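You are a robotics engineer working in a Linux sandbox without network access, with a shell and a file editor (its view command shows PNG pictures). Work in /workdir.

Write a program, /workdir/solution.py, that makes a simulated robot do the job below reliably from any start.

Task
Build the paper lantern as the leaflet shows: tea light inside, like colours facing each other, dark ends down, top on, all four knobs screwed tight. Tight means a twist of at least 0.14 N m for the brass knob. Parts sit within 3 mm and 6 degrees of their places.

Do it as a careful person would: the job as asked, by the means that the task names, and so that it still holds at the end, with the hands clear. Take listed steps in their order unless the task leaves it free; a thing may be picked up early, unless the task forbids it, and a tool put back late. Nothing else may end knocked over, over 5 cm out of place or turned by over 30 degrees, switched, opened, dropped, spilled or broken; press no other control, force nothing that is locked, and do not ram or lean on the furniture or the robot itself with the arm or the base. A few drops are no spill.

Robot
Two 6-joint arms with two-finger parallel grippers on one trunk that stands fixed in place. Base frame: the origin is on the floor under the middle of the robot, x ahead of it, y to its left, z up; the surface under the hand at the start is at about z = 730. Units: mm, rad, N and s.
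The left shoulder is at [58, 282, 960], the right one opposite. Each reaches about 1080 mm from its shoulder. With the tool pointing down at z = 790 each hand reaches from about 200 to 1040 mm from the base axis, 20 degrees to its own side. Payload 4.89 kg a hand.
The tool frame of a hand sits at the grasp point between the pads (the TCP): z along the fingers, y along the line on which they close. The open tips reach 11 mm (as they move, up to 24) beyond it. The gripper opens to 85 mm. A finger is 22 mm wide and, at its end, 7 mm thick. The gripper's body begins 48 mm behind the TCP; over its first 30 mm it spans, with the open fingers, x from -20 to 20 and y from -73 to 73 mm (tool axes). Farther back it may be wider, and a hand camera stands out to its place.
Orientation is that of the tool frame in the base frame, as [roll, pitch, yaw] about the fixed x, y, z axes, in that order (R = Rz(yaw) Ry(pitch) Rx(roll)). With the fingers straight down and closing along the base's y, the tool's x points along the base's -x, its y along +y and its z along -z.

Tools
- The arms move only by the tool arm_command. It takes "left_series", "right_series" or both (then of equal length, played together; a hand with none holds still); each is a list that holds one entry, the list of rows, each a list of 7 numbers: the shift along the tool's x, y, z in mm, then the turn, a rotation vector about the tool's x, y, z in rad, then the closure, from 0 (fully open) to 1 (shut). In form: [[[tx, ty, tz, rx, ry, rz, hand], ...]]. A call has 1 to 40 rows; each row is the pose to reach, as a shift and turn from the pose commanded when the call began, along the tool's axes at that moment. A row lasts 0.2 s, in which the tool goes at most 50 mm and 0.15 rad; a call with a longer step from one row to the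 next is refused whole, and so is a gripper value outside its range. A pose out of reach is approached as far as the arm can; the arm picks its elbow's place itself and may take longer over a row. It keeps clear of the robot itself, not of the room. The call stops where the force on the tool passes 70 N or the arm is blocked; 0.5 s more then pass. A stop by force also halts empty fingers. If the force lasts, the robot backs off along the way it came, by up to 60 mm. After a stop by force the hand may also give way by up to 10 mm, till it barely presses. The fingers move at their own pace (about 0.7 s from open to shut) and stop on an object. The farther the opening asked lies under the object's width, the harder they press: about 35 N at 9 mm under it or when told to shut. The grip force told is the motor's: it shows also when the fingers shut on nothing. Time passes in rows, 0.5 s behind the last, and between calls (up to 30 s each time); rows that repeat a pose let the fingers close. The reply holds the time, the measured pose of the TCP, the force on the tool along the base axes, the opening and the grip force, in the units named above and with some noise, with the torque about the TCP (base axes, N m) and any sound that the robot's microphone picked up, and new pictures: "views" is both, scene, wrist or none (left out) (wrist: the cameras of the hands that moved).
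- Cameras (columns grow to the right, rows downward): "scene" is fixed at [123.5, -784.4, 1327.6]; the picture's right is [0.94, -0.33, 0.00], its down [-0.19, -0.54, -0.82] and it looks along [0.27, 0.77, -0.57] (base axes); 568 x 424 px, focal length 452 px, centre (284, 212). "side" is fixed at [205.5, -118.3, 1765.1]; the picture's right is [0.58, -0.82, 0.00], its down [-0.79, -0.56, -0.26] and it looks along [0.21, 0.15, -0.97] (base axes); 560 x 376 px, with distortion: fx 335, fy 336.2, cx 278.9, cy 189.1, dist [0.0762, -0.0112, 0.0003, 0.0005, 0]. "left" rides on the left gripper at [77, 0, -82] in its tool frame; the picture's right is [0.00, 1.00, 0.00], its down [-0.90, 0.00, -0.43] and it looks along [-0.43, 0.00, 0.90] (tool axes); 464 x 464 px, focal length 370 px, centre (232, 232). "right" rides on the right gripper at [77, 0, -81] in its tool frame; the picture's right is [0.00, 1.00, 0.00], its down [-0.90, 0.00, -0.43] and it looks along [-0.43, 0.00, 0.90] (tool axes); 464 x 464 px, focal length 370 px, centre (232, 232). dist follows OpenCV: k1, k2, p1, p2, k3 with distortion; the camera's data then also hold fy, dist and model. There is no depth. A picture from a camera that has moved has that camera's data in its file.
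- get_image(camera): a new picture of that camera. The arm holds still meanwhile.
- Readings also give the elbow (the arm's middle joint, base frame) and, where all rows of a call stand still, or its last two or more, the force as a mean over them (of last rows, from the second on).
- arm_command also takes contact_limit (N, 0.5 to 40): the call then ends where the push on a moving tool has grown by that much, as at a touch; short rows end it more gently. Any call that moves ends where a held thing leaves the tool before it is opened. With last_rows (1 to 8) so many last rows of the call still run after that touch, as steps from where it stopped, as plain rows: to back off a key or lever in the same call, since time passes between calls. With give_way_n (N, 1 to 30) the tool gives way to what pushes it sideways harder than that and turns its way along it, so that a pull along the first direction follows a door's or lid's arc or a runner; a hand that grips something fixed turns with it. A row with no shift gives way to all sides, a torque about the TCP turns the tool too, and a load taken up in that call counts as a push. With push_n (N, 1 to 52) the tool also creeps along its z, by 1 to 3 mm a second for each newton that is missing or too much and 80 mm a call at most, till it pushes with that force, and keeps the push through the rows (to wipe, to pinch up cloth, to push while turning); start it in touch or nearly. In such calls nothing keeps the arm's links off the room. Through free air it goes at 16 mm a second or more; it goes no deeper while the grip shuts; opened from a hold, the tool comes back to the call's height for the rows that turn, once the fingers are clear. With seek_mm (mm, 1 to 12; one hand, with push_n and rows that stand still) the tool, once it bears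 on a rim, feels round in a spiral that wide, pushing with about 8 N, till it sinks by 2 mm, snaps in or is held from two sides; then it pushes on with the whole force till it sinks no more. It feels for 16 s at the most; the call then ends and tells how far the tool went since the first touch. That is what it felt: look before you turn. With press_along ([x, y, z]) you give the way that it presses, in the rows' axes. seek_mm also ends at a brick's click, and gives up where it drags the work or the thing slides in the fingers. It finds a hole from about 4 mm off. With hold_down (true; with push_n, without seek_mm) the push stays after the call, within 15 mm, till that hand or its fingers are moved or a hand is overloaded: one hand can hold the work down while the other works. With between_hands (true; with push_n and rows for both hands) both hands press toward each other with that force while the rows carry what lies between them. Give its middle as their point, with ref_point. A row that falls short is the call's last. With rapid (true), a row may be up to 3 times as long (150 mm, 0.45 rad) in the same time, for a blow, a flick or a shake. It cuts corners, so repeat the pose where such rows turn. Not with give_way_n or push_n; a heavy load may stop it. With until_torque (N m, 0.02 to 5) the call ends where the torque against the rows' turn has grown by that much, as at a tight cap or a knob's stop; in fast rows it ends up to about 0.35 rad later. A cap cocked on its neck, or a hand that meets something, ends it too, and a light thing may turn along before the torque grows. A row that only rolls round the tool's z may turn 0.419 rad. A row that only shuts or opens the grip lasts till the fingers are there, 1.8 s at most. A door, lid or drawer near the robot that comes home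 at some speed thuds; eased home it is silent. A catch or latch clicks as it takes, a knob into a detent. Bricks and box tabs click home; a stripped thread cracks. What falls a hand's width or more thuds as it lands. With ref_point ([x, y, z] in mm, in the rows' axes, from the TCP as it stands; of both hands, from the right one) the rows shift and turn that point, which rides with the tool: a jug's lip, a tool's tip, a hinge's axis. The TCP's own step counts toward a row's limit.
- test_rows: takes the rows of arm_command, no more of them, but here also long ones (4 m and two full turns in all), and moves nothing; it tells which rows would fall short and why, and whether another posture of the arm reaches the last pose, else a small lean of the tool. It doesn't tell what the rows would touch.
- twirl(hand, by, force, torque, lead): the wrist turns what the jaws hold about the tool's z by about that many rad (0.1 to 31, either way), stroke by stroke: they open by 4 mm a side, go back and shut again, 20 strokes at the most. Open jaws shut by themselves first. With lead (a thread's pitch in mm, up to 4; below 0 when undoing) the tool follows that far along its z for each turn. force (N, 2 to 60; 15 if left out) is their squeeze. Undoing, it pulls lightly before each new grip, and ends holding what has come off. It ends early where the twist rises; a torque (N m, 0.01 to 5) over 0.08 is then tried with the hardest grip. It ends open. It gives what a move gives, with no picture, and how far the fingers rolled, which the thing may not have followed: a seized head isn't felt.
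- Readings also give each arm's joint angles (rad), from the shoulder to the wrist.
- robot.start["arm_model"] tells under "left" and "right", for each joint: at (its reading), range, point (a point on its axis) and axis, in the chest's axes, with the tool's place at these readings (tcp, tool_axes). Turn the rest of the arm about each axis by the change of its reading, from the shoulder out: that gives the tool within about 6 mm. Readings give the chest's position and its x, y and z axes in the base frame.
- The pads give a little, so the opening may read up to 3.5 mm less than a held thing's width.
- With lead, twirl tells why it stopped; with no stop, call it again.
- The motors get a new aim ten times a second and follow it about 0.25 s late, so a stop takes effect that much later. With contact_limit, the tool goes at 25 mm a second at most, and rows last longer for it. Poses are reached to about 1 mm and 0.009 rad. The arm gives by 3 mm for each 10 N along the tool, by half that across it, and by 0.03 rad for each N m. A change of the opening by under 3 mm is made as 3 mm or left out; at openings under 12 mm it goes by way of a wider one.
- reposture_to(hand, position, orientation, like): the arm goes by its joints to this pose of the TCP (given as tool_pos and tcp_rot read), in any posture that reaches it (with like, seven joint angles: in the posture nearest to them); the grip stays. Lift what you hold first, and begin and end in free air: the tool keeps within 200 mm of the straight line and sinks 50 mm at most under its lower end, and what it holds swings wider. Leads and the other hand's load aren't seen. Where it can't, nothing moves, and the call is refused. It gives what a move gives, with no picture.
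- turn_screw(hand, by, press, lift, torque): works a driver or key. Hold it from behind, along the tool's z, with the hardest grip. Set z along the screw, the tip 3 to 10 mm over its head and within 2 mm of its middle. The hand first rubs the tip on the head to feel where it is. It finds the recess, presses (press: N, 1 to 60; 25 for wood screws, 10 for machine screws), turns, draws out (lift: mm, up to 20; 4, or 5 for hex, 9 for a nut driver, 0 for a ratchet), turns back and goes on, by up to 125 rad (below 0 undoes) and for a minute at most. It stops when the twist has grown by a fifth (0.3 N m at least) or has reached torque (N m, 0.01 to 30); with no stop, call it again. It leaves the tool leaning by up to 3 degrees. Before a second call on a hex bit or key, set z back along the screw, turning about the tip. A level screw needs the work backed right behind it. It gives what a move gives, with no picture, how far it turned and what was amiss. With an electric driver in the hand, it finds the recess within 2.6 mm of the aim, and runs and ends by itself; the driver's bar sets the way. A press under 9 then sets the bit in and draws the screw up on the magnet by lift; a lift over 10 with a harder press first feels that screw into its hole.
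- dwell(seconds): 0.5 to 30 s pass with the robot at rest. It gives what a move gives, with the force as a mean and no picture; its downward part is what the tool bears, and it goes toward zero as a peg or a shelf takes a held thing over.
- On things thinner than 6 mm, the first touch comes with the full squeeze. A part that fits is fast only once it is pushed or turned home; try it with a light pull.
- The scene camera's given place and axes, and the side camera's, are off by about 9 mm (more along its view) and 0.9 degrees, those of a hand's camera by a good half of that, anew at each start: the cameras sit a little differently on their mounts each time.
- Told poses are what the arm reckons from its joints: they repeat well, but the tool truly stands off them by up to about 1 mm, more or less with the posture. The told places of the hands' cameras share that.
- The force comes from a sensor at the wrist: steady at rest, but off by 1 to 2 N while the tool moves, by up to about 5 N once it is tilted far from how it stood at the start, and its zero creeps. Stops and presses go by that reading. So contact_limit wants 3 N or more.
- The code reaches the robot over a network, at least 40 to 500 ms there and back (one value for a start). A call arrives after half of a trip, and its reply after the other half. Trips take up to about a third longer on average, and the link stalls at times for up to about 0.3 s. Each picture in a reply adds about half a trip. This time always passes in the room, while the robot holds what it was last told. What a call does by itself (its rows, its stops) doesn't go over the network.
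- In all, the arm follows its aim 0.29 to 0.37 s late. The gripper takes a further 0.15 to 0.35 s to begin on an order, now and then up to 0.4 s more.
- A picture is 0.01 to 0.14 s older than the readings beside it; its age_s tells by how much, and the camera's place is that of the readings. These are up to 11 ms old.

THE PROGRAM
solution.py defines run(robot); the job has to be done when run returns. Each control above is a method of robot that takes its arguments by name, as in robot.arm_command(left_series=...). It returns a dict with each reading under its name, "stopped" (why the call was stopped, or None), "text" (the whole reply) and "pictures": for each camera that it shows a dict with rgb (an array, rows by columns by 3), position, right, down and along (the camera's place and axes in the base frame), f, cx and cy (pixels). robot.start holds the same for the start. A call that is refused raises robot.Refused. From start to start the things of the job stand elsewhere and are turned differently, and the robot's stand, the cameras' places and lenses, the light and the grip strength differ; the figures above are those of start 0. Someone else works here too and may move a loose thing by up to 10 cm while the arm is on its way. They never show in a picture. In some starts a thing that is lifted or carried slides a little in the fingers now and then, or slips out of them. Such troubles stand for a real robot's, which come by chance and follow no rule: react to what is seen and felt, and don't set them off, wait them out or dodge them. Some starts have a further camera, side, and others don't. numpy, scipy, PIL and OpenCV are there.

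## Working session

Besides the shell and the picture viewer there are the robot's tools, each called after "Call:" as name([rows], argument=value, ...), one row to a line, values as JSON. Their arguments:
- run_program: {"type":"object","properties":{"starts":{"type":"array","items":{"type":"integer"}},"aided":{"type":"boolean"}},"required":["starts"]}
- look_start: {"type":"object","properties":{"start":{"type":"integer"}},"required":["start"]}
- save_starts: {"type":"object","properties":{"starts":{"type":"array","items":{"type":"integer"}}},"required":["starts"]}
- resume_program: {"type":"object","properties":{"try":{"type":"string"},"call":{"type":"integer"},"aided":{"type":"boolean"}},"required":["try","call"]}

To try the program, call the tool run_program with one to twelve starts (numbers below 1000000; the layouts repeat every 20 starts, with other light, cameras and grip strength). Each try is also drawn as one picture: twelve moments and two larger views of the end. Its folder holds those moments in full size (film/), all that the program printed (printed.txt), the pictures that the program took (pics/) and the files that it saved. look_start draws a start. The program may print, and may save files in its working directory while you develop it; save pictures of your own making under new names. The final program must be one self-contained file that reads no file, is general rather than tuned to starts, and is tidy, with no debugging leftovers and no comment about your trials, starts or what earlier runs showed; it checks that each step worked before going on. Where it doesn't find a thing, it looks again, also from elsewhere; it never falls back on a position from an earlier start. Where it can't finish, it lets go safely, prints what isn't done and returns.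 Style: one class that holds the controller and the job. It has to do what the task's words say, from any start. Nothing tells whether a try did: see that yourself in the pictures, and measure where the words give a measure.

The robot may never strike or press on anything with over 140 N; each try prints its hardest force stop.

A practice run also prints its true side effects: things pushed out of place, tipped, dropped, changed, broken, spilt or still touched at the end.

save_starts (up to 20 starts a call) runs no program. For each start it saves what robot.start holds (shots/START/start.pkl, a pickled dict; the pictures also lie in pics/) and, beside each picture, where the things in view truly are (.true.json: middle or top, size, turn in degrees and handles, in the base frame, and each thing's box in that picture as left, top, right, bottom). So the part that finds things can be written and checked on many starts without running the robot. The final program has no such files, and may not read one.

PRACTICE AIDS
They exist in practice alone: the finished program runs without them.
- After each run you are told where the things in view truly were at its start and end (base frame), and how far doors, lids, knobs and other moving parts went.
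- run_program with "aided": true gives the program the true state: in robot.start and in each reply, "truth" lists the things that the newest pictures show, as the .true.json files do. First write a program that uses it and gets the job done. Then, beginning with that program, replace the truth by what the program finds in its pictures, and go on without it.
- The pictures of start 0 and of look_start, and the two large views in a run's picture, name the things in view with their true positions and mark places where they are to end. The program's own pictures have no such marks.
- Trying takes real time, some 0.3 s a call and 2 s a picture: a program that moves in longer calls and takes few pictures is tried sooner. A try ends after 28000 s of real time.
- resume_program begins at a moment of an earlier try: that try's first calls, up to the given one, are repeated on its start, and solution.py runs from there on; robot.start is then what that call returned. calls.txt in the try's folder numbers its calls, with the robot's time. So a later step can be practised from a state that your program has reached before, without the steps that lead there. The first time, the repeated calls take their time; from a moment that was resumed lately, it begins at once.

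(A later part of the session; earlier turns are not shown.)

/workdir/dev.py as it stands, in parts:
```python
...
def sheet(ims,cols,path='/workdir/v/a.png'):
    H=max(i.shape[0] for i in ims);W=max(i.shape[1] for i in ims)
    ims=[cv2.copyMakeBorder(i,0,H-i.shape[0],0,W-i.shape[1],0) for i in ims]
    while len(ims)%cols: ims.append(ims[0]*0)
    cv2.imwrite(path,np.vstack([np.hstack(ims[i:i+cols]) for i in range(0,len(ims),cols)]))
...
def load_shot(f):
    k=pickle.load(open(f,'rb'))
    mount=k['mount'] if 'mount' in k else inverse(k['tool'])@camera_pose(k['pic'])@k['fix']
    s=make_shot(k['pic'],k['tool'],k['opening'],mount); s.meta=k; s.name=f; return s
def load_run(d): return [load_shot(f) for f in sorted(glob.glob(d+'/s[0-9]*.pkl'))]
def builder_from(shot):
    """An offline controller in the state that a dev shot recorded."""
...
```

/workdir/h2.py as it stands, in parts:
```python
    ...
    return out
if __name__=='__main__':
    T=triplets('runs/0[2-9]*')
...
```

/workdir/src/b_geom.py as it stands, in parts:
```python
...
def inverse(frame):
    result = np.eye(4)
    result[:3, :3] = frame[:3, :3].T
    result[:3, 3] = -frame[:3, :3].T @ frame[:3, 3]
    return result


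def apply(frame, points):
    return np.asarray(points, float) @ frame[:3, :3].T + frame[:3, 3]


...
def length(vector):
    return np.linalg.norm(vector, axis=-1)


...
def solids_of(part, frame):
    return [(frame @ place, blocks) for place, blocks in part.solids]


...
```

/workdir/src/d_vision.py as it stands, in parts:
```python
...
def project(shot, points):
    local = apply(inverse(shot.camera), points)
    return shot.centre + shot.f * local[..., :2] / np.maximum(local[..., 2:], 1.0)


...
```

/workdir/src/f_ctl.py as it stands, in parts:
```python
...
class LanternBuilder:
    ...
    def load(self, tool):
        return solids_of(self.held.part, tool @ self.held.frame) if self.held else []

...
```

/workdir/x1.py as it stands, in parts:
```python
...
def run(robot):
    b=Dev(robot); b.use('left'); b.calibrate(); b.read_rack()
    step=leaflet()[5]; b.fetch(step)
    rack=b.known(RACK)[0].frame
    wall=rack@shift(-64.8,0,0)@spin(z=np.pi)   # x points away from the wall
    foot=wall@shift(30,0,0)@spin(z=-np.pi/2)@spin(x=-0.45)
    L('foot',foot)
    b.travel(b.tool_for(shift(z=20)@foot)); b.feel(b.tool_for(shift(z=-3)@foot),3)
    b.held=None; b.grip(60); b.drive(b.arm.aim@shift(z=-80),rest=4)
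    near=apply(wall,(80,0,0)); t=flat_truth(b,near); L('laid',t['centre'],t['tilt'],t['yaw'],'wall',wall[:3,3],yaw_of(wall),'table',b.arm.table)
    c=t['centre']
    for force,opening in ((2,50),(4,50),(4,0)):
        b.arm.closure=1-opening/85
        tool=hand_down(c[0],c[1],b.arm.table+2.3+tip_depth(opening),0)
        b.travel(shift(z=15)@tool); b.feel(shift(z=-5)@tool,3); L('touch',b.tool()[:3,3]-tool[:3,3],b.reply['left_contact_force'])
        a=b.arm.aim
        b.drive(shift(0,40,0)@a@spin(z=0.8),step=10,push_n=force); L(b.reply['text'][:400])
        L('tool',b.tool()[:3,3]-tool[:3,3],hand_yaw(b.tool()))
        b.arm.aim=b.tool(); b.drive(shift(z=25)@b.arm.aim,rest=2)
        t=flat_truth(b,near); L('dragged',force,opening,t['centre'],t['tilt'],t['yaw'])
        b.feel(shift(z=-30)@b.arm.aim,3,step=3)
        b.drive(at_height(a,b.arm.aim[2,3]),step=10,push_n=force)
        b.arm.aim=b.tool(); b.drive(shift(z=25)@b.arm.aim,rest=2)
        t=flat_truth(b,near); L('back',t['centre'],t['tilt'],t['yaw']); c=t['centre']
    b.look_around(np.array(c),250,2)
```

Call:
run_program(starts=[10,11,12,14,15,16,17,18], aided=true)

```text
start 10: the program ran to its end; ended at 458 s after 244 calls; force stops 0; side effects: none; picture: runs/033_start10/film.png
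truly, at the start (base frame, mm): lantern base middle [482.0, -7.0, 802.0], turned -91.0 degrees; battery tea light middle [487.0, -280.0, 756.0], turned -90.0 degrees; grooved post middle [552.0, -205.0, 793.0], turned -90.0 degrees; grooved post middle [552.0, -255.0, 793.0], turned -90.0 degrees; grooved post middle [552.0, -305.0, 793.0], turned -90.0 degrees; grooved post middle [552.0, -355.0, 793.0], turned -90.0 degrees; orange paper panel middle [419.0, 205.0, 790.0], turned -106.0 degrees; pink paper panel middle [462.0, 192.0, 790.0], turned -106.0 degrees; orange paper panel middle [505.0, 180.0, 790.0], turned -106.0 degrees; pink paper panel middle [549.0, 167.0, 790.0], turned -106.0 degrees; lantern top middle [642.0, 10.0, 753.0], turned -92.0 degrees; brass knob middle [425.0, -205.0, 749.0], turned -90.0 degrees; brass knob middle [403.0, -432.0, 741.0], turned -106.0 degrees; brass knob middle [348.0, -295.0, 741.0], turned -121.0 degrees; brass knob middle [703.0, -251.0, 741.0], turned -177.0 degrees; panel holder middle [484.0, 186.0, 748.0], turned -106.0 degrees
truly, at the end (base frame, mm): lantern base middle [482.0, -7.0, 802.0], turned -91.0 degrees; battery tea light middle [485.0, -255.0, 756.0], turned -90.0 degrees; grooved post middle [434.0, 44.0, 802.0], turned -91.0 degrees; grooved post middle [531.0, -58.0, 802.0], turned -1.0 degrees; grooved post middle [431.0, -56.0, 802.0], turned 179.0 degrees; grooved post middle [552.0, -355.0, 793.0], turned -90.0 degrees; orange paper panel middle [419.0, 205.0, 790.0], turned -106.0 degrees; pink paper panel middle [462.0, 192.0, 790.0], turned -106.0 degrees; orange paper panel middle [505.0, 180.0, 790.0], turned -106.0 degrees; pink paper panel middle [549.0, 167.0, 790.0], turned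 -106.0 degrees; lantern top middle [643.0, 10.0, 753.0], turned -92.0 degrees; brass knob middle [425.0, -205.0, 749.0], turned -90.0 degrees; brass knob middle [403.0, -432.0, 741.0], turned -106.0 degrees; brass knob middle [348.0, -295.0, 741.0], turned -121.0 degrees; brass knob middle [703.0, -251.0, 741.0], turned -177.0 degrees; post holder middle [490.0, -280.0, 749.0], turned -90.0 degrees
The lantern is built.

start 11: the program ran to its end; ended at 351 s after 278 calls; force stops 0; side effects: none; picture: runs/033_start11/film.png
truly, at the start (base frame, mm): lantern base middle [366.0, 78.0, 802.0], turned -93.0 degrees; battery tea light middle [387.0, -180.0, 756.0], turned -90.0 degrees; grooved post middle [452.0, -105.0, 793.0], turned -90.0 degrees; grooved post middle [452.0, -155.0, 793.0], turned -90.0 degrees; grooved post middle [452.0, -205.0, 793.0], turned -90.0 degrees; grooved post middle [452.0, -255.0, 793.0], turned -90.0 degrees; orange paper panel middle [322.0, 274.0, 790.0], turned -88.0 degrees; pink paper panel middle [367.0, 276.0, 790.0], turned -88.0 degrees; orange paper panel middle [412.0, 278.0, 790.0], turned -88.0 degrees; pink paper panel middle [457.0, 280.0, 790.0], turned -88.0 degrees; lantern top middle [544.0, 105.0, 753.0], turned -84.0 degrees; brass knob middle [325.0, -105.0, 749.0], turned -90.0 degrees; brass knob middle [539.0, -254.0, 741.0], turned -56.0 degrees; brass knob middle [532.0, -182.0, 741.0], turned 153.0 degrees; brass knob middle [265.0, -236.0, 741.0], turned 34.0 degrees; lantern leaflet middle [767.0, 75.0, 863.0], turned -81.0 degrees
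truly, at the end (base frame, mm): lantern base middle [366.0, 78.0, 802.0], turned -93.0 degrees; battery tea light middle [367.0, -69.0, 753.0], turned -90.0 degrees; grooved post middle [477.0, -73.0, 747.0], turned -40.0 degrees; grooved post middle [421.0, -13.0, 785.0], turned -22.0 degrees; grooved post middle [456.0, -120.0, 758.0], turned -35.0 degrees; grooved post middle [407.0, -196.0, 747.0], turned -92.0 degrees; orange paper panel middle [322.0, 274.0, 790.0], turned -88.0 degrees; pink paper panel middle [367.0, 276.0, 790.0], turned -88.0 degrees; orange paper panel middle [412.0, 278.0, 790.0], turned -88.0 degrees; pink paper panel middle [457.0, 280.0, 790.0], turned -88.0 degrees; lantern top middle [365.0, 65.0, 898.0], turned -93.0 degrees; brass knob middle [325.0, -105.0, 749.0], turned -90.0 degrees; brass knob middle [539.0, -254.0, 741.0], turned -56.0 degrees; brass knob middle [532.0, -182.0, 741.0], turned 153.0 degrees; brass knob middle [265.0, -236.0, 741.0], turned 34.0 degrees; panel holder middle [390.0, 277.0, 748.0], turned -88.0 degrees
The lantern is built.

start 12: the program ran to its end; ended at 417 s after 254 calls; force stops 0; side effects: none; picture: runs/033_start12/film.png
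truly, at the start (base frame, mm): lantern base middle [529.0, -9.0, 802.0], turned -99.0 degrees; battery tea light middle [537.0, -230.0, 756.0], turned -90.0 degrees; grooved post middle [602.0, -155.0, 793.0], turned -90.0 degrees; grooved post middle [602.0, -205.0, 793.0], turned -90.0 degrees; grooved post middle [602.0, -255.0, 793.0], turned -90.0 degrees; grooved post middle [602.0, -305.0, 793.0], turned -90.0 degrees; orange paper panel middle [479.0, 273.0, 790.0], turned -105.0 degrees; pink paper panel middle [523.0, 262.0, 790.0], turned -105.0 degrees; orange paper panel middle [566.0, 250.0, 790.0], turned -105.0 degrees; pink paper panel middle [610.0, 238.0, 790.0], turned -105.0 degrees; lantern top middle [714.0, 61.0, 753.0], turned -96.0 degrees; brass knob middle [475.0, -155.0, 749.0], turned -90.0 degrees; brass knob middle [696.0, -242.0, 741.0], turned 176.0 degrees; brass knob middle [391.0, -304.0, 741.0], turned -65.0 degrees; brass knob middle [392.0, -236.0, 741.0], turned 20.0 degrees; panel holder middle [545.0, 256.0, 748.0], turned -105.0 degrees
truly, at the end (base frame, mm): lantern base middle [529.0, -9.0, 802.0], turned -99.0 degrees; battery tea light middle [536.0, -230.0, 756.0], turned -90.0 degrees; grooved post middle [609.0, -145.0, 812.0], turned -81.0 degrees; grooved post middle [570.0, -67.0, 802.0], turned -11.0 degrees; grooved post middle [472.0, -50.0, 802.0], turned -9.0 degrees; grooved post middle [602.0, -305.0, 793.0], turned -90.0 degrees; orange paper panel middle [479.0, 273.0, 790.0], turned -105.0 degrees; pink paper panel middle [523.0, 262.0, 790.0], turned -105.0 degrees; orange paper panel middle [566.0, 250.0, 790.0], turned -105.0 degrees; pink paper panel middle [610.0, 238.0, 790.0], turned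 -105.0 degrees; lantern top middle [601.0, 6.0, 846.0], turned 158.0 degrees; brass knob middle [475.0, -155.0, 749.0], turned -90.0 degrees; brass knob middle [696.0, -242.0, 741.0], turned 176.0 degrees; brass knob middle [391.0, -304.0, 741.0], turned -65.0 degrees; brass knob middle [392.0, -236.0, 741.0], turned 20.0 degrees; panel holder middle [545.0, 256.0, 748.0], turned -105.0 degrees
The lantern is built.

start 14: the program ran to its end; ended at 488 s after 276 calls; force stops 0; side effects: none; picture: runs/033_start14/film.png
truly, at the start (base frame, mm): lantern base middle [476.0, 81.0, 802.0], turned -70.0 degrees; battery tea light middle [481.0, -174.0, 756.0], turned -93.0 degrees; grooved post middle [549.0, -103.0, 793.0], turned -93.0 degrees; grooved post middle [547.0, -153.0, 793.0], turned -93.0 degrees; grooved post middle [544.0, -203.0, 793.0], turned -93.0 degrees; grooved post middle [542.0, -253.0, 793.0], turned -93.0 degrees; orange paper panel middle [422.0, 323.0, 790.0], turned -94.0 degrees; pink paper panel middle [467.0, 320.0, 790.0], turned -94.0 degrees; orange paper panel middle [512.0, 316.0, 790.0], turned -94.0 degrees; pink paper panel middle [557.0, 313.0, 790.0], turned -94.0 degrees; lantern top middle [670.0, 104.0, 753.0], turned -75.0 degrees; brass knob middle [422.0, -96.0, 749.0], turned -93.0 degrees; brass knob middle [653.0, -182.0, 741.0], turned -158.0 degrees; brass knob middle [623.0, -266.0, 741.0], turned 53.0 degrees; brass knob middle [423.0, -321.0, 741.0], turned -106.0 degrees; post holder middle [484.0, -174.0, 749.0], turned -93.0 degrees
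truly, at the end (base frame, mm): lantern base middle [476.0, 81.0, 802.0], turned -70.0 degrees; battery tea light middle [480.0, -37.0, 748.0], turned -85.0 degrees; grooved post middle [478.0, 112.0, 761.0], turned -139.0 degrees; grooved post middle [541.0, 51.0, 802.0], turned -159.0 degrees; grooved post middle [544.0, -203.0, 793.0], turned -94.0 degrees; grooved post middle [467.0, -205.0, 747.0], turned -75.0 degrees; orange paper panel middle [422.0, 323.0, 790.0], turned -94.0 degrees; pink paper panel middle [467.0, 320.0, 790.0], turned -94.0 degrees; orange paper panel middle [512.0, 316.0, 790.0], turned -94.0 degrees; pink paper panel middle [557.0, 313.0, 790.0], turned -94.0 degrees; lantern top middle [669.0, 105.0, 753.0], turned -75.0 degrees; brass knob middle [423.0, -96.0, 749.0], turned -93.0 degrees; brass knob middle [653.0, -182.0, 741.0], turned -158.0 degrees; brass knob middle [623.0, -266.0, 741.0], turned 53.0 degrees; brass knob middle [423.0, -321.0, 741.0], turned -106.0 degrees; panel holder middle [489.0, 318.0, 748.0], turned -94.0 degrees
The lantern is built.

start 15: the program ran to its end; ended at 497 s after 255 calls; force stops 0; side effects: none; picture: runs/033_start15/film.png
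truly, at the start (base frame, mm): lantern base middle [414.0, 61.0, 802.0], turned -96.0 degrees; battery tea light middle [437.0, -180.0, 756.0], turned -90.0 degrees; grooved post middle [502.0, -105.0, 793.0], turned -90.0 degrees; grooved post middle [502.0, -155.0, 793.0], turned -90.0 degrees; grooved post middle [502.0, -205.0, 793.0], turned -90.0 degrees; grooved post middle [502.0, -255.0, 793.0], turned -90.0 degrees; orange paper panel middle [375.0, 308.0, 790.0], turned -85.0 degrees; pink paper panel middle [420.0, 312.0, 790.0], turned -85.0 degrees; orange paper panel middle [464.0, 316.0, 790.0], turned -85.0 degrees; pink paper panel middle [509.0, 320.0, 790.0], turned -85.0 degrees; lantern top middle [590.0, 124.0, 753.0], turned -80.0 degrees; brass knob middle [375.0, -105.0, 749.0], turned -90.0 degrees; brass knob middle [281.0, -166.0, 741.0], turned 122.0 degrees; brass knob middle [379.0, -279.0, 749.0], turned -146.0 degrees; brass knob middle [278.0, -313.0, 741.0], turned 125.0 degrees; panel holder middle [442.0, 314.0, 748.0], turned -85.0 degrees
truly, at the end (base frame, mm): lantern base middle [414.0, 61.0, 802.0], turned -96.0 degrees; battery tea light middle [436.0, -180.0, 756.0], turned -90.0 degrees; grooved post middle [571.0, -103.0, 744.0], turned -89.0 degrees; grooved post middle [359.0, 17.0, 802.0], turned -96.0 degrees; grooved post middle [370.0, 116.0, 802.0], turned -6.0 degrees; grooved post middle [502.0, -255.0, 793.0], turned -90.0 degrees; orange paper panel middle [375.0, 308.0, 790.0], turned -85.0 degrees; pink paper panel middle [420.0, 312.0, 790.0], turned -85.0 degrees; orange paper panel middle [464.0, 316.0, 790.0], turned -85.0 degrees; pink paper panel middle [509.0, 320.0, 790.0], turned -85.0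 degrees; lantern top middle [589.0, 125.0, 753.0], turned -79.0 degrees; brass knob middle [375.0, -105.0, 749.0], turned -90.0 degrees; brass knob middle [281.0, -166.0, 741.0], turned 122.0 degrees; brass knob middle [379.0, -279.0, 749.0], turned -146.0 degrees; brass knob middle [278.0, -313.0, 741.0], turned 125.0 degrees; panel holder middle [442.0, 314.0, 748.0], turned -85.0 degrees
The lantern is built.

start 16: the program ran to its end; ended at 433 s after 263 calls; force stops 0; side effects: none; picture: runs/033_start16/film.png
truly, at the start (base frame, mm): lantern base middle [362.0, 137.0, 802.0], turned -95.0 degrees; battery tea light middle [387.0, -130.0, 756.0], turned -90.0 degrees; grooved post middle [452.0, -55.0, 793.0], turned -90.0 degrees; grooved post middle [452.0, -105.0, 793.0], turned -90.0 degrees; grooved post middle [452.0, -155.0, 793.0], turned -90.0 degrees; grooved post middle [452.0, -205.0, 793.0], turned -90.0 degrees; orange paper panel middle [328.0, 328.0, 790.0], turned -73.0 degrees; pink paper panel middle [371.0, 341.0, 790.0], turned -73.0 degrees; orange paper panel middle [414.0, 354.0, 790.0], turned -73.0 degrees; pink paper panel middle [457.0, 367.0, 790.0], turned -73.0 degrees; lantern top middle [550.0, 150.0, 753.0], turned -90.0 degrees; brass knob middle [325.0, -55.0, 749.0], turned -90.0 degrees; brass knob middle [530.0, -177.0, 741.0], turned -74.0 degrees; brass knob middle [543.0, -116.0, 741.0], turned -145.0 degrees; brass knob middle [379.0, -302.0, 741.0], turned 58.0 degrees; post holder middle [390.0, -130.0, 749.0], turned -90.0 degrees
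truly, at the end (base frame, mm): lantern base middle [362.0, 137.0, 802.0], turned -95.0 degrees; battery tea light middle [364.0, 8.0, 743.0], turned 80.0 degrees; grooved post middle [416.0, 183.0, 802.0], turned -6.0 degrees; grooved post middle [424.0, 4.0, 785.0], turned -35.0 degrees; grooved post middle [438.0, -127.0, 793.0], turned -99.0 degrees; grooved post middle [452.0, -205.0, 793.0], turned -90.0 degrees; orange paper panel middle [328.0, 328.0, 790.0], turned -73.0 degrees; pink paper panel middle [371.0, 341.0, 790.0], turned -73.0 degrees; orange paper panel middle [414.0, 354.0, 790.0], turned -73.0 degrees; pink paper panel middle [457.0, 367.0, 790.0], turned -73.0 degrees; lantern top middle [571.0, 207.0, 753.0], turned -69.0 degrees; brass knob middle [325.0, -55.0, 749.0], turned -90.0 degrees; brass knob middle [530.0, -177.0, 741.0], turned -74.0 degrees; brass knob middle [543.0, -116.0, 741.0], turned -145.0 degrees; brass knob middle [379.0, -302.0, 741.0], turned 58.0 degrees; panel holder middle [392.0, 347.0, 748.0], turned -73.0 degrees
The lantern is built.

start 17: the program ran to its end; ended at 427 s after 252 calls; force stops 0; side effects: none; picture: runs/033_start17/film.png
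truly, at the start (base frame, mm): lantern base middle [419.0, 143.0, 802.0], turned -98.0 degrees; battery tea light middle [437.0, -130.0, 756.0], turned -90.0 degrees; grooved post middle [502.0, -55.0, 793.0], turned -90.0 degrees; grooved post middle [502.0, -105.0, 793.0], turned -90.0 degrees; grooved post middle [502.0, -155.0, 793.0], turned -90.0 degrees; grooved post middle [502.0, -205.0, 793.0], turned -90.0 degrees; orange paper panel middle [371.0, 323.0, 790.0], turned -85.0 degrees; pink paper panel middle [416.0, 327.0, 790.0], turned -85.0 degrees; orange paper panel middle [461.0, 331.0, 790.0], turned -85.0 degrees; pink paper panel middle [506.0, 335.0, 790.0], turned -85.0 degrees; lantern top middle [589.0, 161.0, 753.0], turned -92.0 degrees; brass knob middle [375.0, -55.0, 749.0], turned -90.0 degrees; brass knob middle [297.0, -227.0, 741.0], turned -57.0 degrees; brass knob middle [579.0, -193.0, 741.0], turned -68.0 degrees; brass knob middle [351.0, -269.0, 741.0], turned 25.0 degrees; post holder middle [440.0, -130.0, 749.0], turned -90.0 degrees
truly, at the end (base frame, mm): lantern base middle [419.0, 143.0, 802.0], turned -98.0 degrees; battery tea light middle [425.0, 31.0, 743.0], turned 82.0 degrees; grooved post middle [476.0, 186.0, 802.0], turned 172.0 degrees; grooved post middle [462.0, 86.0, 802.0], turned -8.0 degrees; grooved post middle [568.0, -155.0, 744.0], turned -91.0 degrees; grooved post middle [502.0, -205.0, 793.0], turned -95.0 degrees; orange paper panel middle [371.0, 323.0, 790.0], turned -85.0 degrees; pink paper panel middle [416.0, 327.0, 790.0], turned -85.0 degrees; orange paper panel middle [461.0, 331.0, 790.0], turned -85.0 degrees; pink paper panel middle [506.0, 335.0, 790.0], turned -85.0 degrees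; lantern top middle [589.0, 162.0, 753.0], turned -92.0 degrees; brass knob middle [375.0, -55.0, 749.0], turned -90.0 degrees; brass knob middle [297.0, -227.0, 741.0], turned -57.0 degrees; brass knob middle [579.0, -193.0, 741.0], turned -68.0 degrees; brass knob middle [351.0, -269.0, 741.0], turned 25.0 degrees; panel holder middle [438.0, 329.0, 748.0], turned -85.0 degrees
The lantern is built.

start 18: the program ran to its end; ended at 446 s after 257 calls; force stops 0; side effects: none; picture: runs/033_start18/film.png
truly, at the start (base frame, mm): lantern base middle [423.0, -9.0, 802.0], turned -91.0 degrees; battery tea light middle [437.0, -280.0, 756.0], turned -90.0 degrees; grooved post middle [502.0, -205.0, 793.0], turned -90.0 degrees; grooved post middle [502.0, -255.0, 793.0], turned -90.0 degrees; grooved post middle [502.0, -305.0, 793.0], turned -90.0 degrees; grooved post middle [502.0, -355.0, 793.0], turned -90.0 degrees; orange paper panel middle [368.0, 213.0, 790.0], turned -88.0 degrees; pink paper panel middle [413.0, 215.0, 790.0], turned -88.0 degrees; orange paper panel middle [458.0, 216.0, 790.0], turned -88.0 degrees; pink paper panel middle [503.0, 218.0, 790.0], turned -88.0 degrees; lantern top middle [616.0, 9.0, 753.0], turned -86.0 degrees; brass knob middle [375.0, -205.0, 749.0], turned -90.0 degrees; brass knob middle [603.0, -307.0, 741.0], turned 47.0 degrees; brass knob middle [295.0, -264.0, 741.0], turned 145.0 degrees; brass knob middle [575.0, -452.0, 741.0], turned 104.0 degrees; post holder middle [440.0, -280.0, 749.0], turned -90.0 degrees
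truly, at the end (base frame, mm): lantern base middle [423.0, -9.0, 802.0], turned -91.0 degrees; battery tea light middle [428.0, -101.0, 748.0], turned -110.0 degrees; grooved post middle [473.0, -139.0, 744.0], turned 90.0 degrees; grooved post middle [455.0, -271.0, 747.0], turned -69.0 degrees; grooved post middle [371.0, -58.0, 802.0], turned -1.0 degrees; grooved post middle [502.0, -355.0, 793.0], turned -90.0 degrees; orange paper panel middle [368.0, 213.0, 790.0], turned -88.0 degrees; pink paper panel middle [413.0, 215.0, 790.0], turned -88.0 degrees; orange paper panel middle [458.0, 216.0, 790.0], turned -88.0 degrees; pink paper panel middle [503.0, 218.0, 790.0], turned -88.0 degrees; lantern top middle [571.0, -5.0, 753.0], turned -93.0 degrees; brass knob middle [375.0, -205.0, 749.0], turned -90.0 degrees; brass knob middle [603.0, -307.0, 741.0], turned 47.0 degrees; brass knob middle [295.0, -264.0, 741.0], turned 145.0 degrees; brass knob middle [575.0, -452.0, 741.0], turned 104.0 degrees; orange t-shirt middle [651.0, 553.0, 766.0], its own corners (two of the hem, then the upper outer ends) [[655.0, 474.0, 735.0], [647.0, 546.0, 735.0], [749.0, 602.0, 735.0], [574.0, 498.0, 735.0]], the middle of its top edge [674.0, 637.0, 739.0], 21% lying open
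The lantern is built.
```

```bash
cd /workdir; cat > h6.py <<'E'
from dev import *
import sys
def cases(pattern):
    out=[]
    for d in sorted(glob.glob(pattern)):
        grp=[]
        for f in sorted(glob.glob(d+'/s[0-9]*.pkl')):
            k=pickle.load(open(f,'rb'))
            if k['tag']=='look_around':
                grp.append(f)
                if len(grp)==4: out.append((k['step'][0],grp)); grp=[]
            else: grp=[]
    return out
if __name__=='__main__':
    cs=cases('runs/021*')+cases('runs/033*'); pickle.dump(cs,open('cases.pkl','wb'))
    ims=[]
    for i,(n,g) in enumerate(cs):
        if n in ('post','tea light','top'):
            k=pickle.load(open(g[0],'rb'))
            im=cv2.resize(np.asarray(k['pic']['rgb'])[:,:,::-1].copy(),(280,280),interpolation=cv2.INTER_AREA)
            cv2.putText(im,f'{i} {n} '+g[0][15:17]+' '+g[0][-7:-4],(5,15),0,0.5,(255,255,255),1); ims.append(im)
    print(len(cs),len(ims)); sheet(ims,7)
E
python3 h6.py; grep -h "^DROP" runs/033*/log.txt | sed 's/  */ /g; s/\.0//g; s/enter\///; s/line_up\///' | cut -c6-170
```

```text
71 39
tea light travel tool [ 485. -144. 947.] base [483. -7.] [([485, -255, 756], 0, -90)]
post travel tool [ 552. -204. 1008.] base [483. -7.] []
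top travel tool [642. 11. 896.] base [483. -7.] [([643, 10, 753], 0, -92)]
tea light travel tool [365. 77. 947.] base [365. 78.] [([367, -69, 753], 21, -90)]
post travel tool [ 431. 30. 1006.] base [365. 78.] [([477, -73, 746], 83, -90)]
post travel tool [ 412. 26. 1006.] base [365. 78.] [([477, -73, 746], 83, -90)]
post travel tool [ 408. -92. 1007.] base [365. 78.] [([477, -73, 746], 83, -90)]
post travel tool [ 399. -147. 1007.] base [365. 78.] [([477, -73, 747], 90, -40), ([456, -120, 758], 78, -35), ([407, -196, 747], 90, -92)]
top enter_rods/lower tool [366. 78. 941.] base [366. 78.] [([365, 65, 898], 0, -93)]
tea light travel tool [ 537. -231. 946.] base [529. -9.] [([537, -230, 756], 0, -90)]
post travel tool [ 600. -139. 1006.] base [529. -9.] []
post travel tool [ 544. -54. 1006.] base [529. -9.] [([610, -145, 812], 15, -81)]
top travel tool [572. -13. 941.] base [529. -9.] [([601, 6, 846], 27, 158)]
tea light travel tool [476. 81. 945.] base [476. 81.] [([480, -37, 748], 0, -85)]
post travel tool [ 506. 144. 1005.] base [476. 81.] [([478, 112, 761], 90, -139)]
post enter_rods/lower tool [540. 50. 985.] base [476. 81.] [([478, 112, 761], 90, -139)]
post travel tool [ 544. -203. 961.] base [476. 81.] [([478, 112, 761], 90, -139)]
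post travel tool [ 494. -119. 1006.] base [476. 81.] [([478, 112, 761], 90, -139), ([467, -205, 747], 90, -75)]
top travel tool [578. 78. 941.] base [476. 81.] [([669, 105, 753], 0, -75)]
tea light travel tool [ 436. -181. 946.] base [414. 61.] [([436, -180, 756], 0, -90)]
post travel tool [ 502. -105. 1006.] base [414. 61.] [([571, -103, 744], 95, -89)]
post travel tool [ 477. -62. 1006.] base [414. 61.] [([571, -103, 744], 95, -89)]
top travel tool [501. 78. 941.] base [414. 61.] [([589, 125, 753], 0, -79)]
tea light travel tool [363. 138. 946.] base [362. 137.] [([364, 8, 743], 135, 80)]
post travel tool [ 414. 51. 1006.] base [362. 137.] []
post travel tool [ 408. -39. 1006.] base [362. 137.] []
post travel tool [ 367. 48. 1006.] base [362. 137.] []
top travel tool [359. 108. 940.] base [362. 137.] [([571, 207, 753], 148, -69)]
tea light travel tool [422. 110. 946.] base [420. 143.] [([425, 31, 743], 135, 82)]
post travel tool [ 484. -104. 1007.] base [419. 143.] [([568, -155, 744], 95, -91)]
post travel tool [ 450. -90. 1007.] base [419. 143.] [([568, -155, 744], 95, -91)]
top travel tool [590. 162. 941.] base [419. 143.] [([589, 162, 753], 0, -92)]
tea light travel tool [424. -8. 947.] base [423. -9.] [([428, -100, 748], 0, -109)]
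post travel tool [ 500. -184. 1007.] base [423. -9.] []
post travel tool [ 490. -173. 1007.] base [423. -9.] [([455, -271, 747], 90, -109)]
post travel tool [ 391. 12. 1007.] base [423. -9.] [([473, -139, 744], 85, 90), ([455, -271, 747], 90, -92)]
top travel tool [455. -31. 941.] base [423. -9.] [([571, -5, 753], 0, -93)]
```

View /workdir/v/a.png

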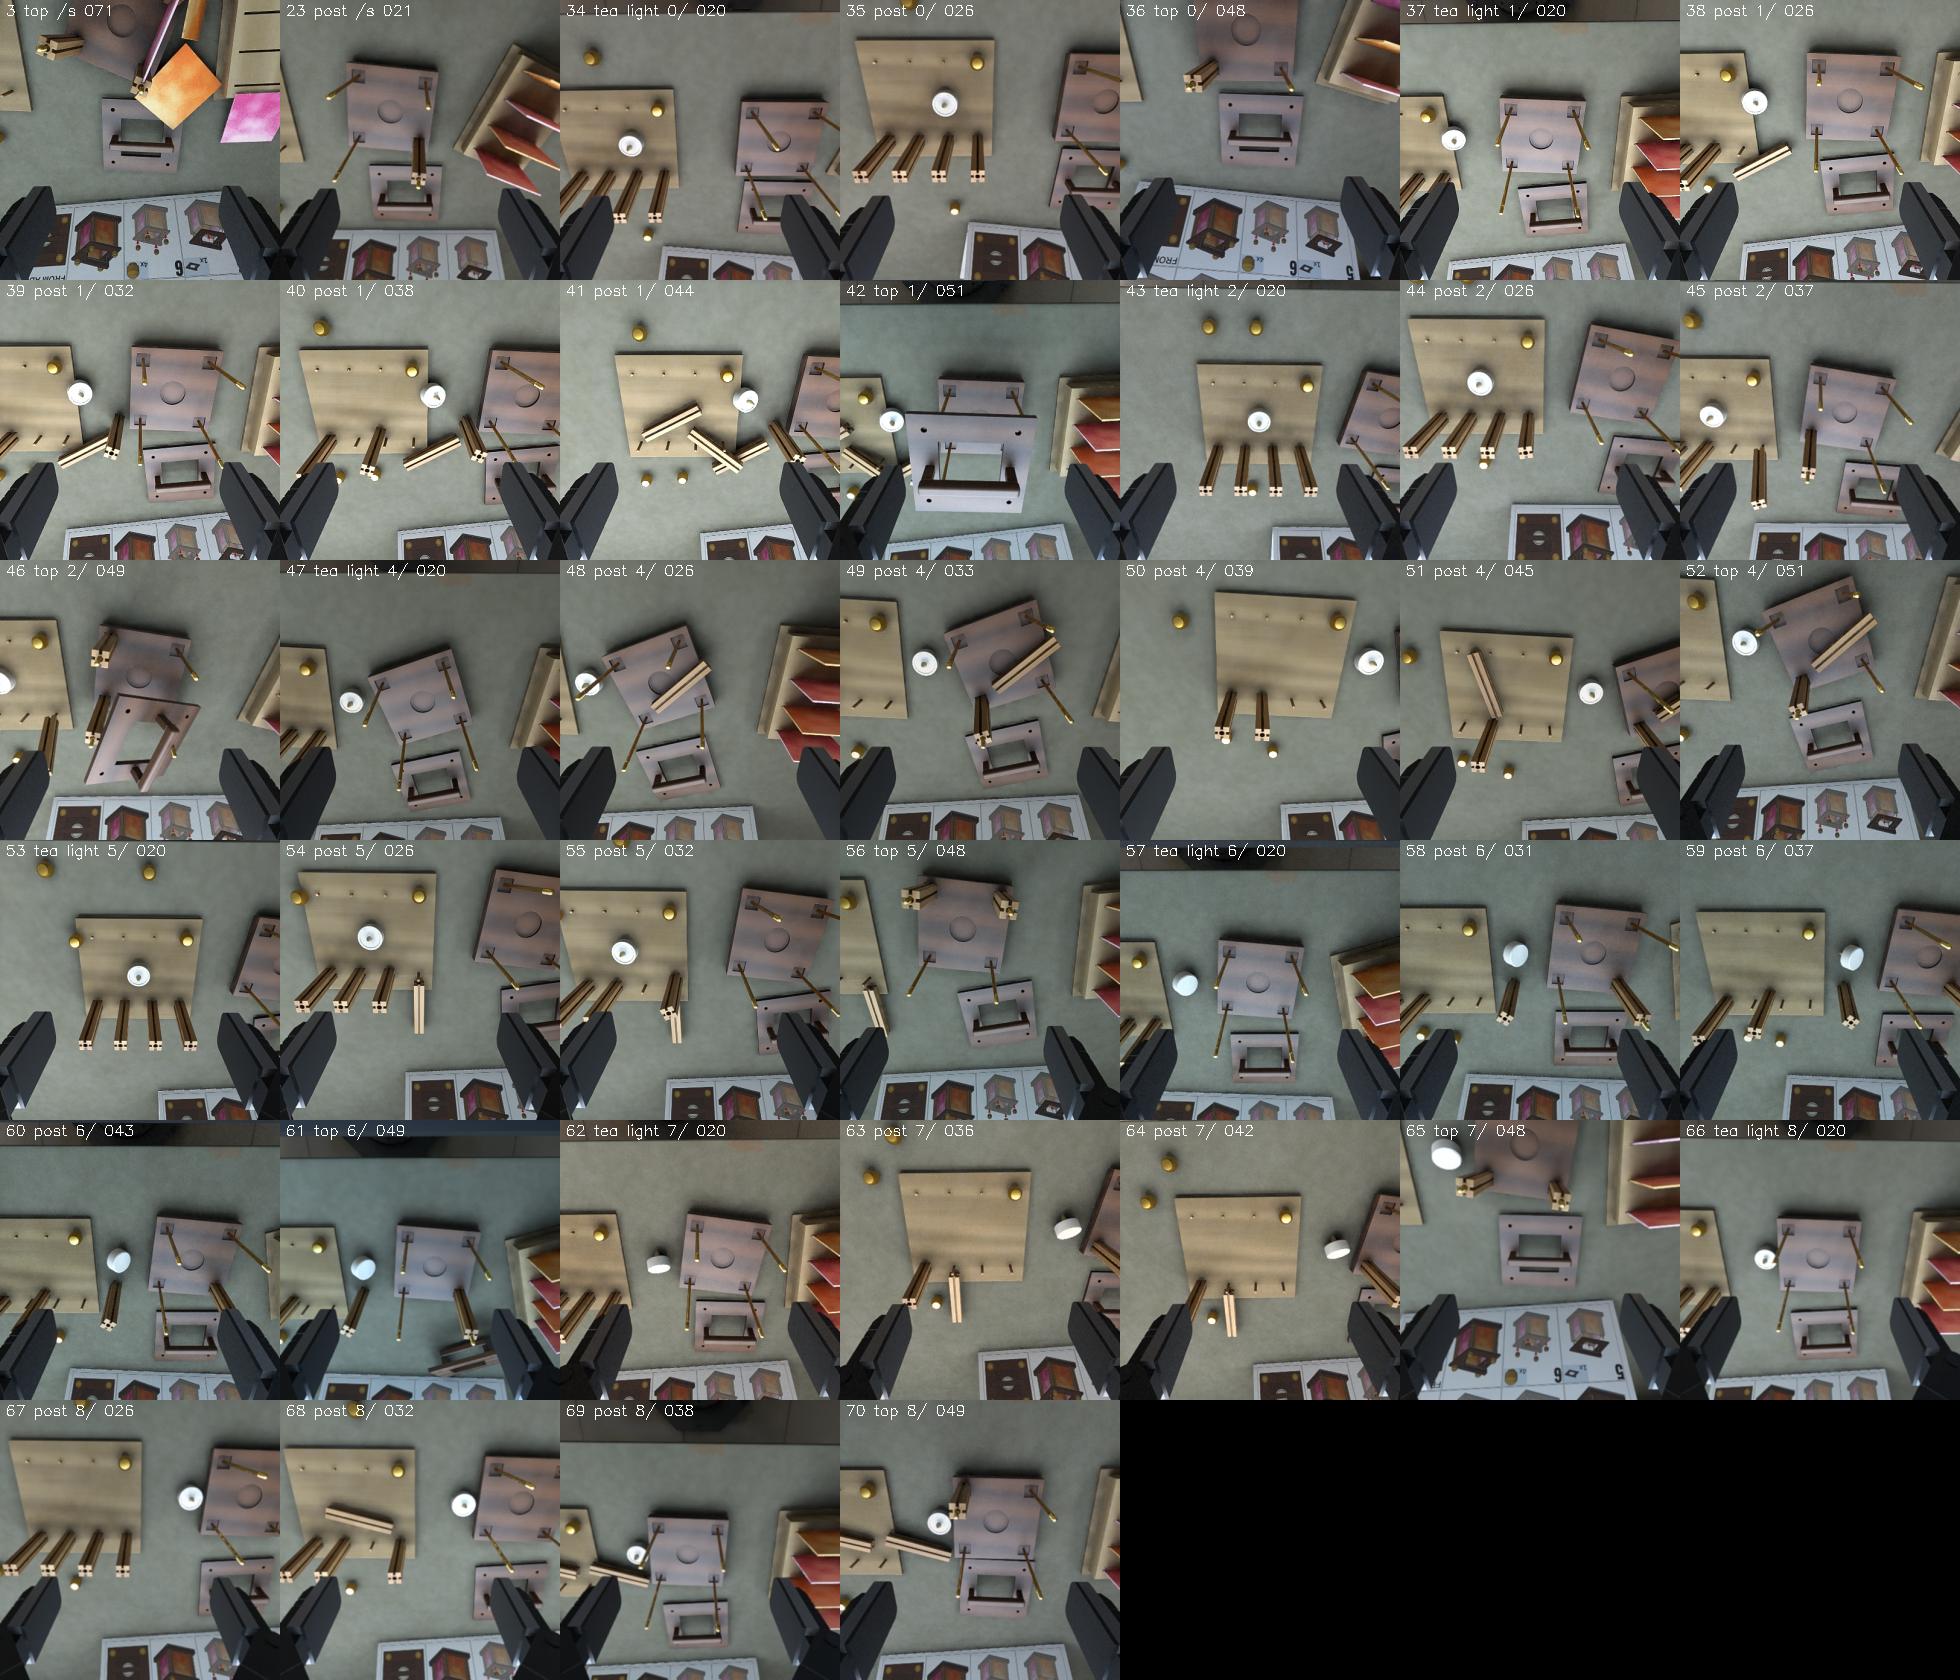

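```bash
cd /workdir && cat > src/ea_hunt.py <<'E'


# ------------------------------------------------------------------------ finding a fallen part

def pixel_rays(shot):
    """The ray through each pixel, scaled to one mm along the camera's axis."""
    pixels = np.stack(np.indices(shot.rgb.shape[:2])[::-1], -1)
    return np.dstack([(pixels - shot.centre) / shot.f, np.ones(pixels.shape[:2])]) @ shot.camera[:3, :3].T


def render(shot, table, bodies):
    """For each pixel, the depth of what is known to be there, and its number: 0 for the table, then the bodies."""
    rays, eye = pixel_rays(shot), shot.camera[:3, 3]
    depth = (table - eye[2]) / np.minimum(rays[..., 2], -1e-3)
    number = np.zeros(depth.shape, np.uint8)
    for k, solids in enumerate(bodies, 1):
        for frame, bounds in [(frame, bounds) for frame, blocks in solids for bounds in blocks]:
            pixels = project(shot, apply(frame, list(product(*bounds.T)))).clip(0, depth.shape[::-1]).astype(int)
            window = tuple(slice(low, high + 1) for low, high in zip(pixels.min(0)[::-1], pixels.max(0)[::-1]))
            ends = (bounds - apply(inverse(frame), eye))[:, None, None] / (rays[window] @ frame[:3, :3] + 1e-9)
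            enter, leave = ends.min(0).max(-1), ends.max(0).min(-1)
            nearer = (enter < leave) & (leave > 0) & (enter < depth[window])
            depth[window][nearer], number[window][nearer] = enter[nearer], k
    return depth, number


def novelty(shot, number):
    """How much each pixel (0 to 1) differs from the body that should show there, or from one next to it."""
    light = shot.image[..., 0] + 15
    hue = shot.image[..., 1:] / light[..., None]
    sharp = cv2.GaussianBlur(np.abs(np.log(light) - cv2.medianBlur(np.log(light), 5)), (0, 0), 2)
    result = np.ones(light.shape, np.float32)
    for k in np.unique(number):
        own = number == k
        near = cv2.dilate(own.astype(np.uint8), np.ones((9, 9))) > 0
        change = length(hue[near] - np.median(hue[own], axis=0))
        glare = light[near] / np.percentile(light[own], 80)
        result[near] = np.minimum(result[near], np.maximum((change - 0.1) / 0.15, (glare - 1.15) / 0.2))
    return result.clip(0, 1)
E
cat > h7.py <<'E'
from dev import *
cs=pickle.load(open('cases.pkl','rb'))
def bodies_of(b,shot):
    return [shot.screens,*(solids_of(p,b.lantern@f) for p,f in b.built),*(solids_of(t.part,t.frame) for t in b.things)]
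if __name__=='__main__':
    ims=[]
    for i in map(int,sys.argv[1:]):
        s=load_shot(cs[i][1][0]); b=builder_from(s); t=time.time()
        d,n=render(s,b.arm.table,bodies_of(b,s)); N=novelty(s,n)
        im=s.rgb[...,::-1].astype(np.uint8).copy(); im[cv2.morphologyEx(n,cv2.MORPH_GRADIENT,np.ones((2,2)))>0]=(0,255,0)
        ims+=[cv2.resize(x,(310,310),interpolation=cv2.INTER_AREA) for x in (im,cv2.cvtColor((N*255).astype(np.uint8),cv2.COLOR_GRAY2BGR))]
    print(time.time()-t); sheet(ims,6)
E
python3 h7.py 0 6 9 15 38 48 51 57 68 46 28 12
```

```text
Traceback (most recent call last):
  File "/workdir/h7.py", line 9, in <module>
    d,n=render(s,b.arm.table,bodies_of(b,s)); N=novelty(s,n)
        ^^^^^^
NameError: name 'render' is not defined
```

View /workdir/v/a.png

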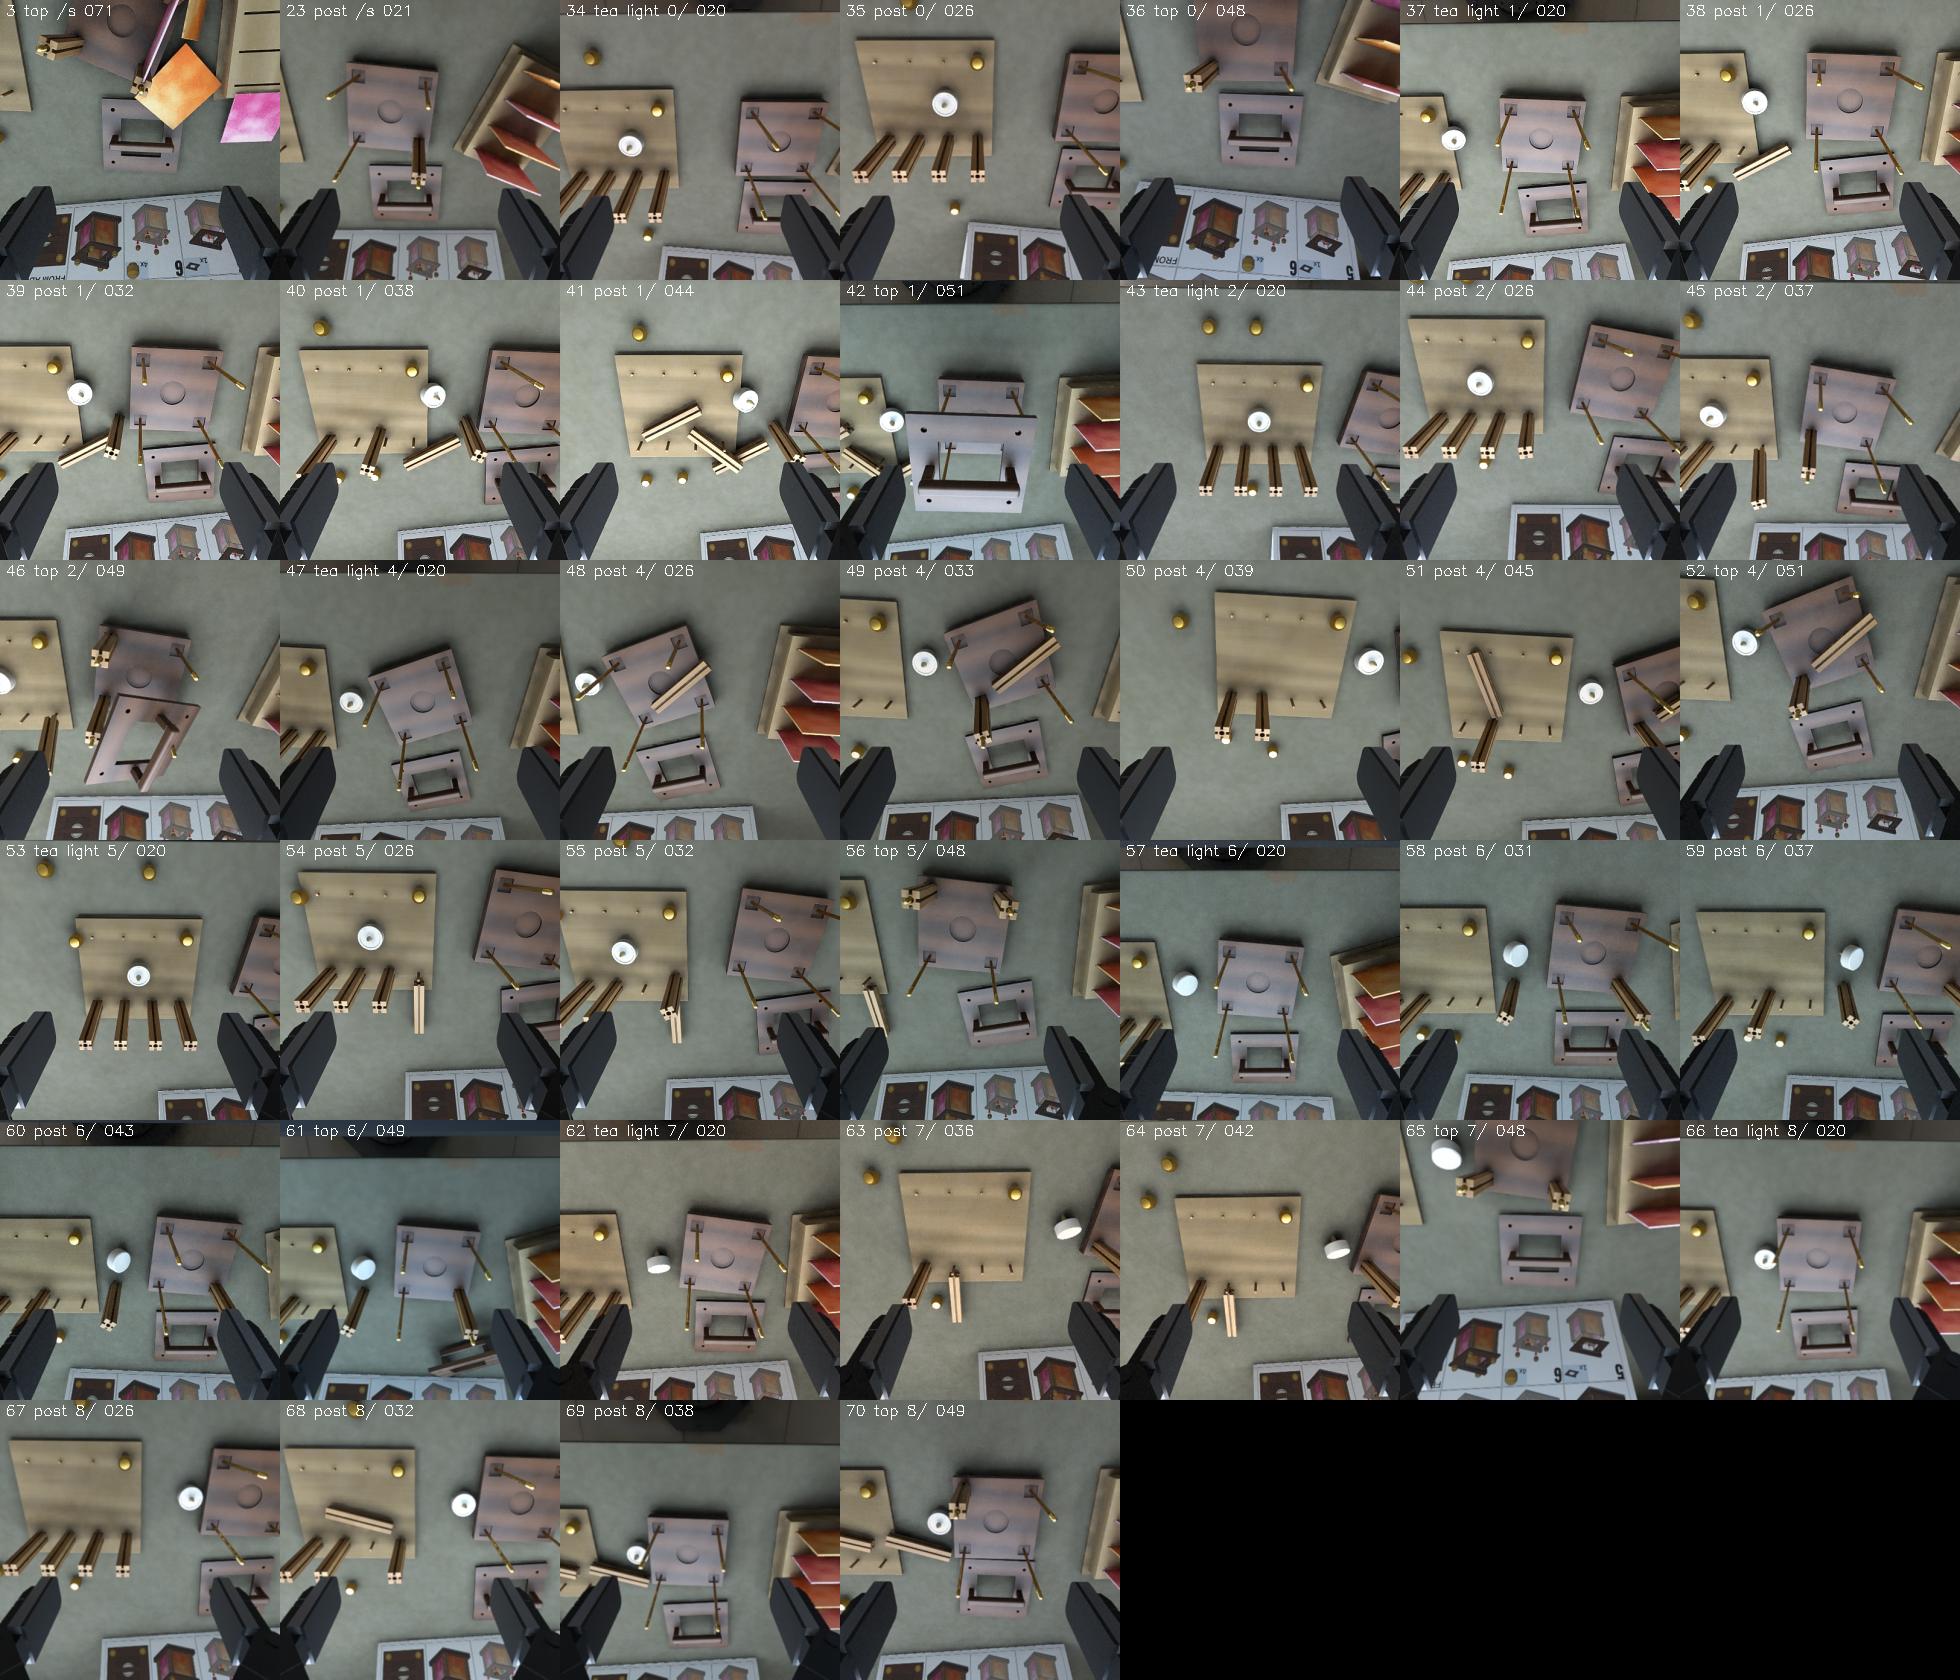

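```bash
cd /workdir && mv src/f_ctl.py src/g_ctl.py && mv src/ea_hunt.py src/f_hunt.py && sed -i 's/\[a-e\]_\*/[a-f]_*/; s#exec(open(./workdir/src/f_ctl.py.).read(), G)#exec("".join(open(f).read() for f in sorted(glob.glob("/workdir/src/[g-z]_*.py"))), G)#; /for f in sorted(glob.glob(.\/workdir\/src\/\[g-z\]_\*.py.)): exec/d' dev.py && python3 h7.py 0 6 9 15 38 48 51 57 68 46 28 12
```

```text
0.09803128242492676
```

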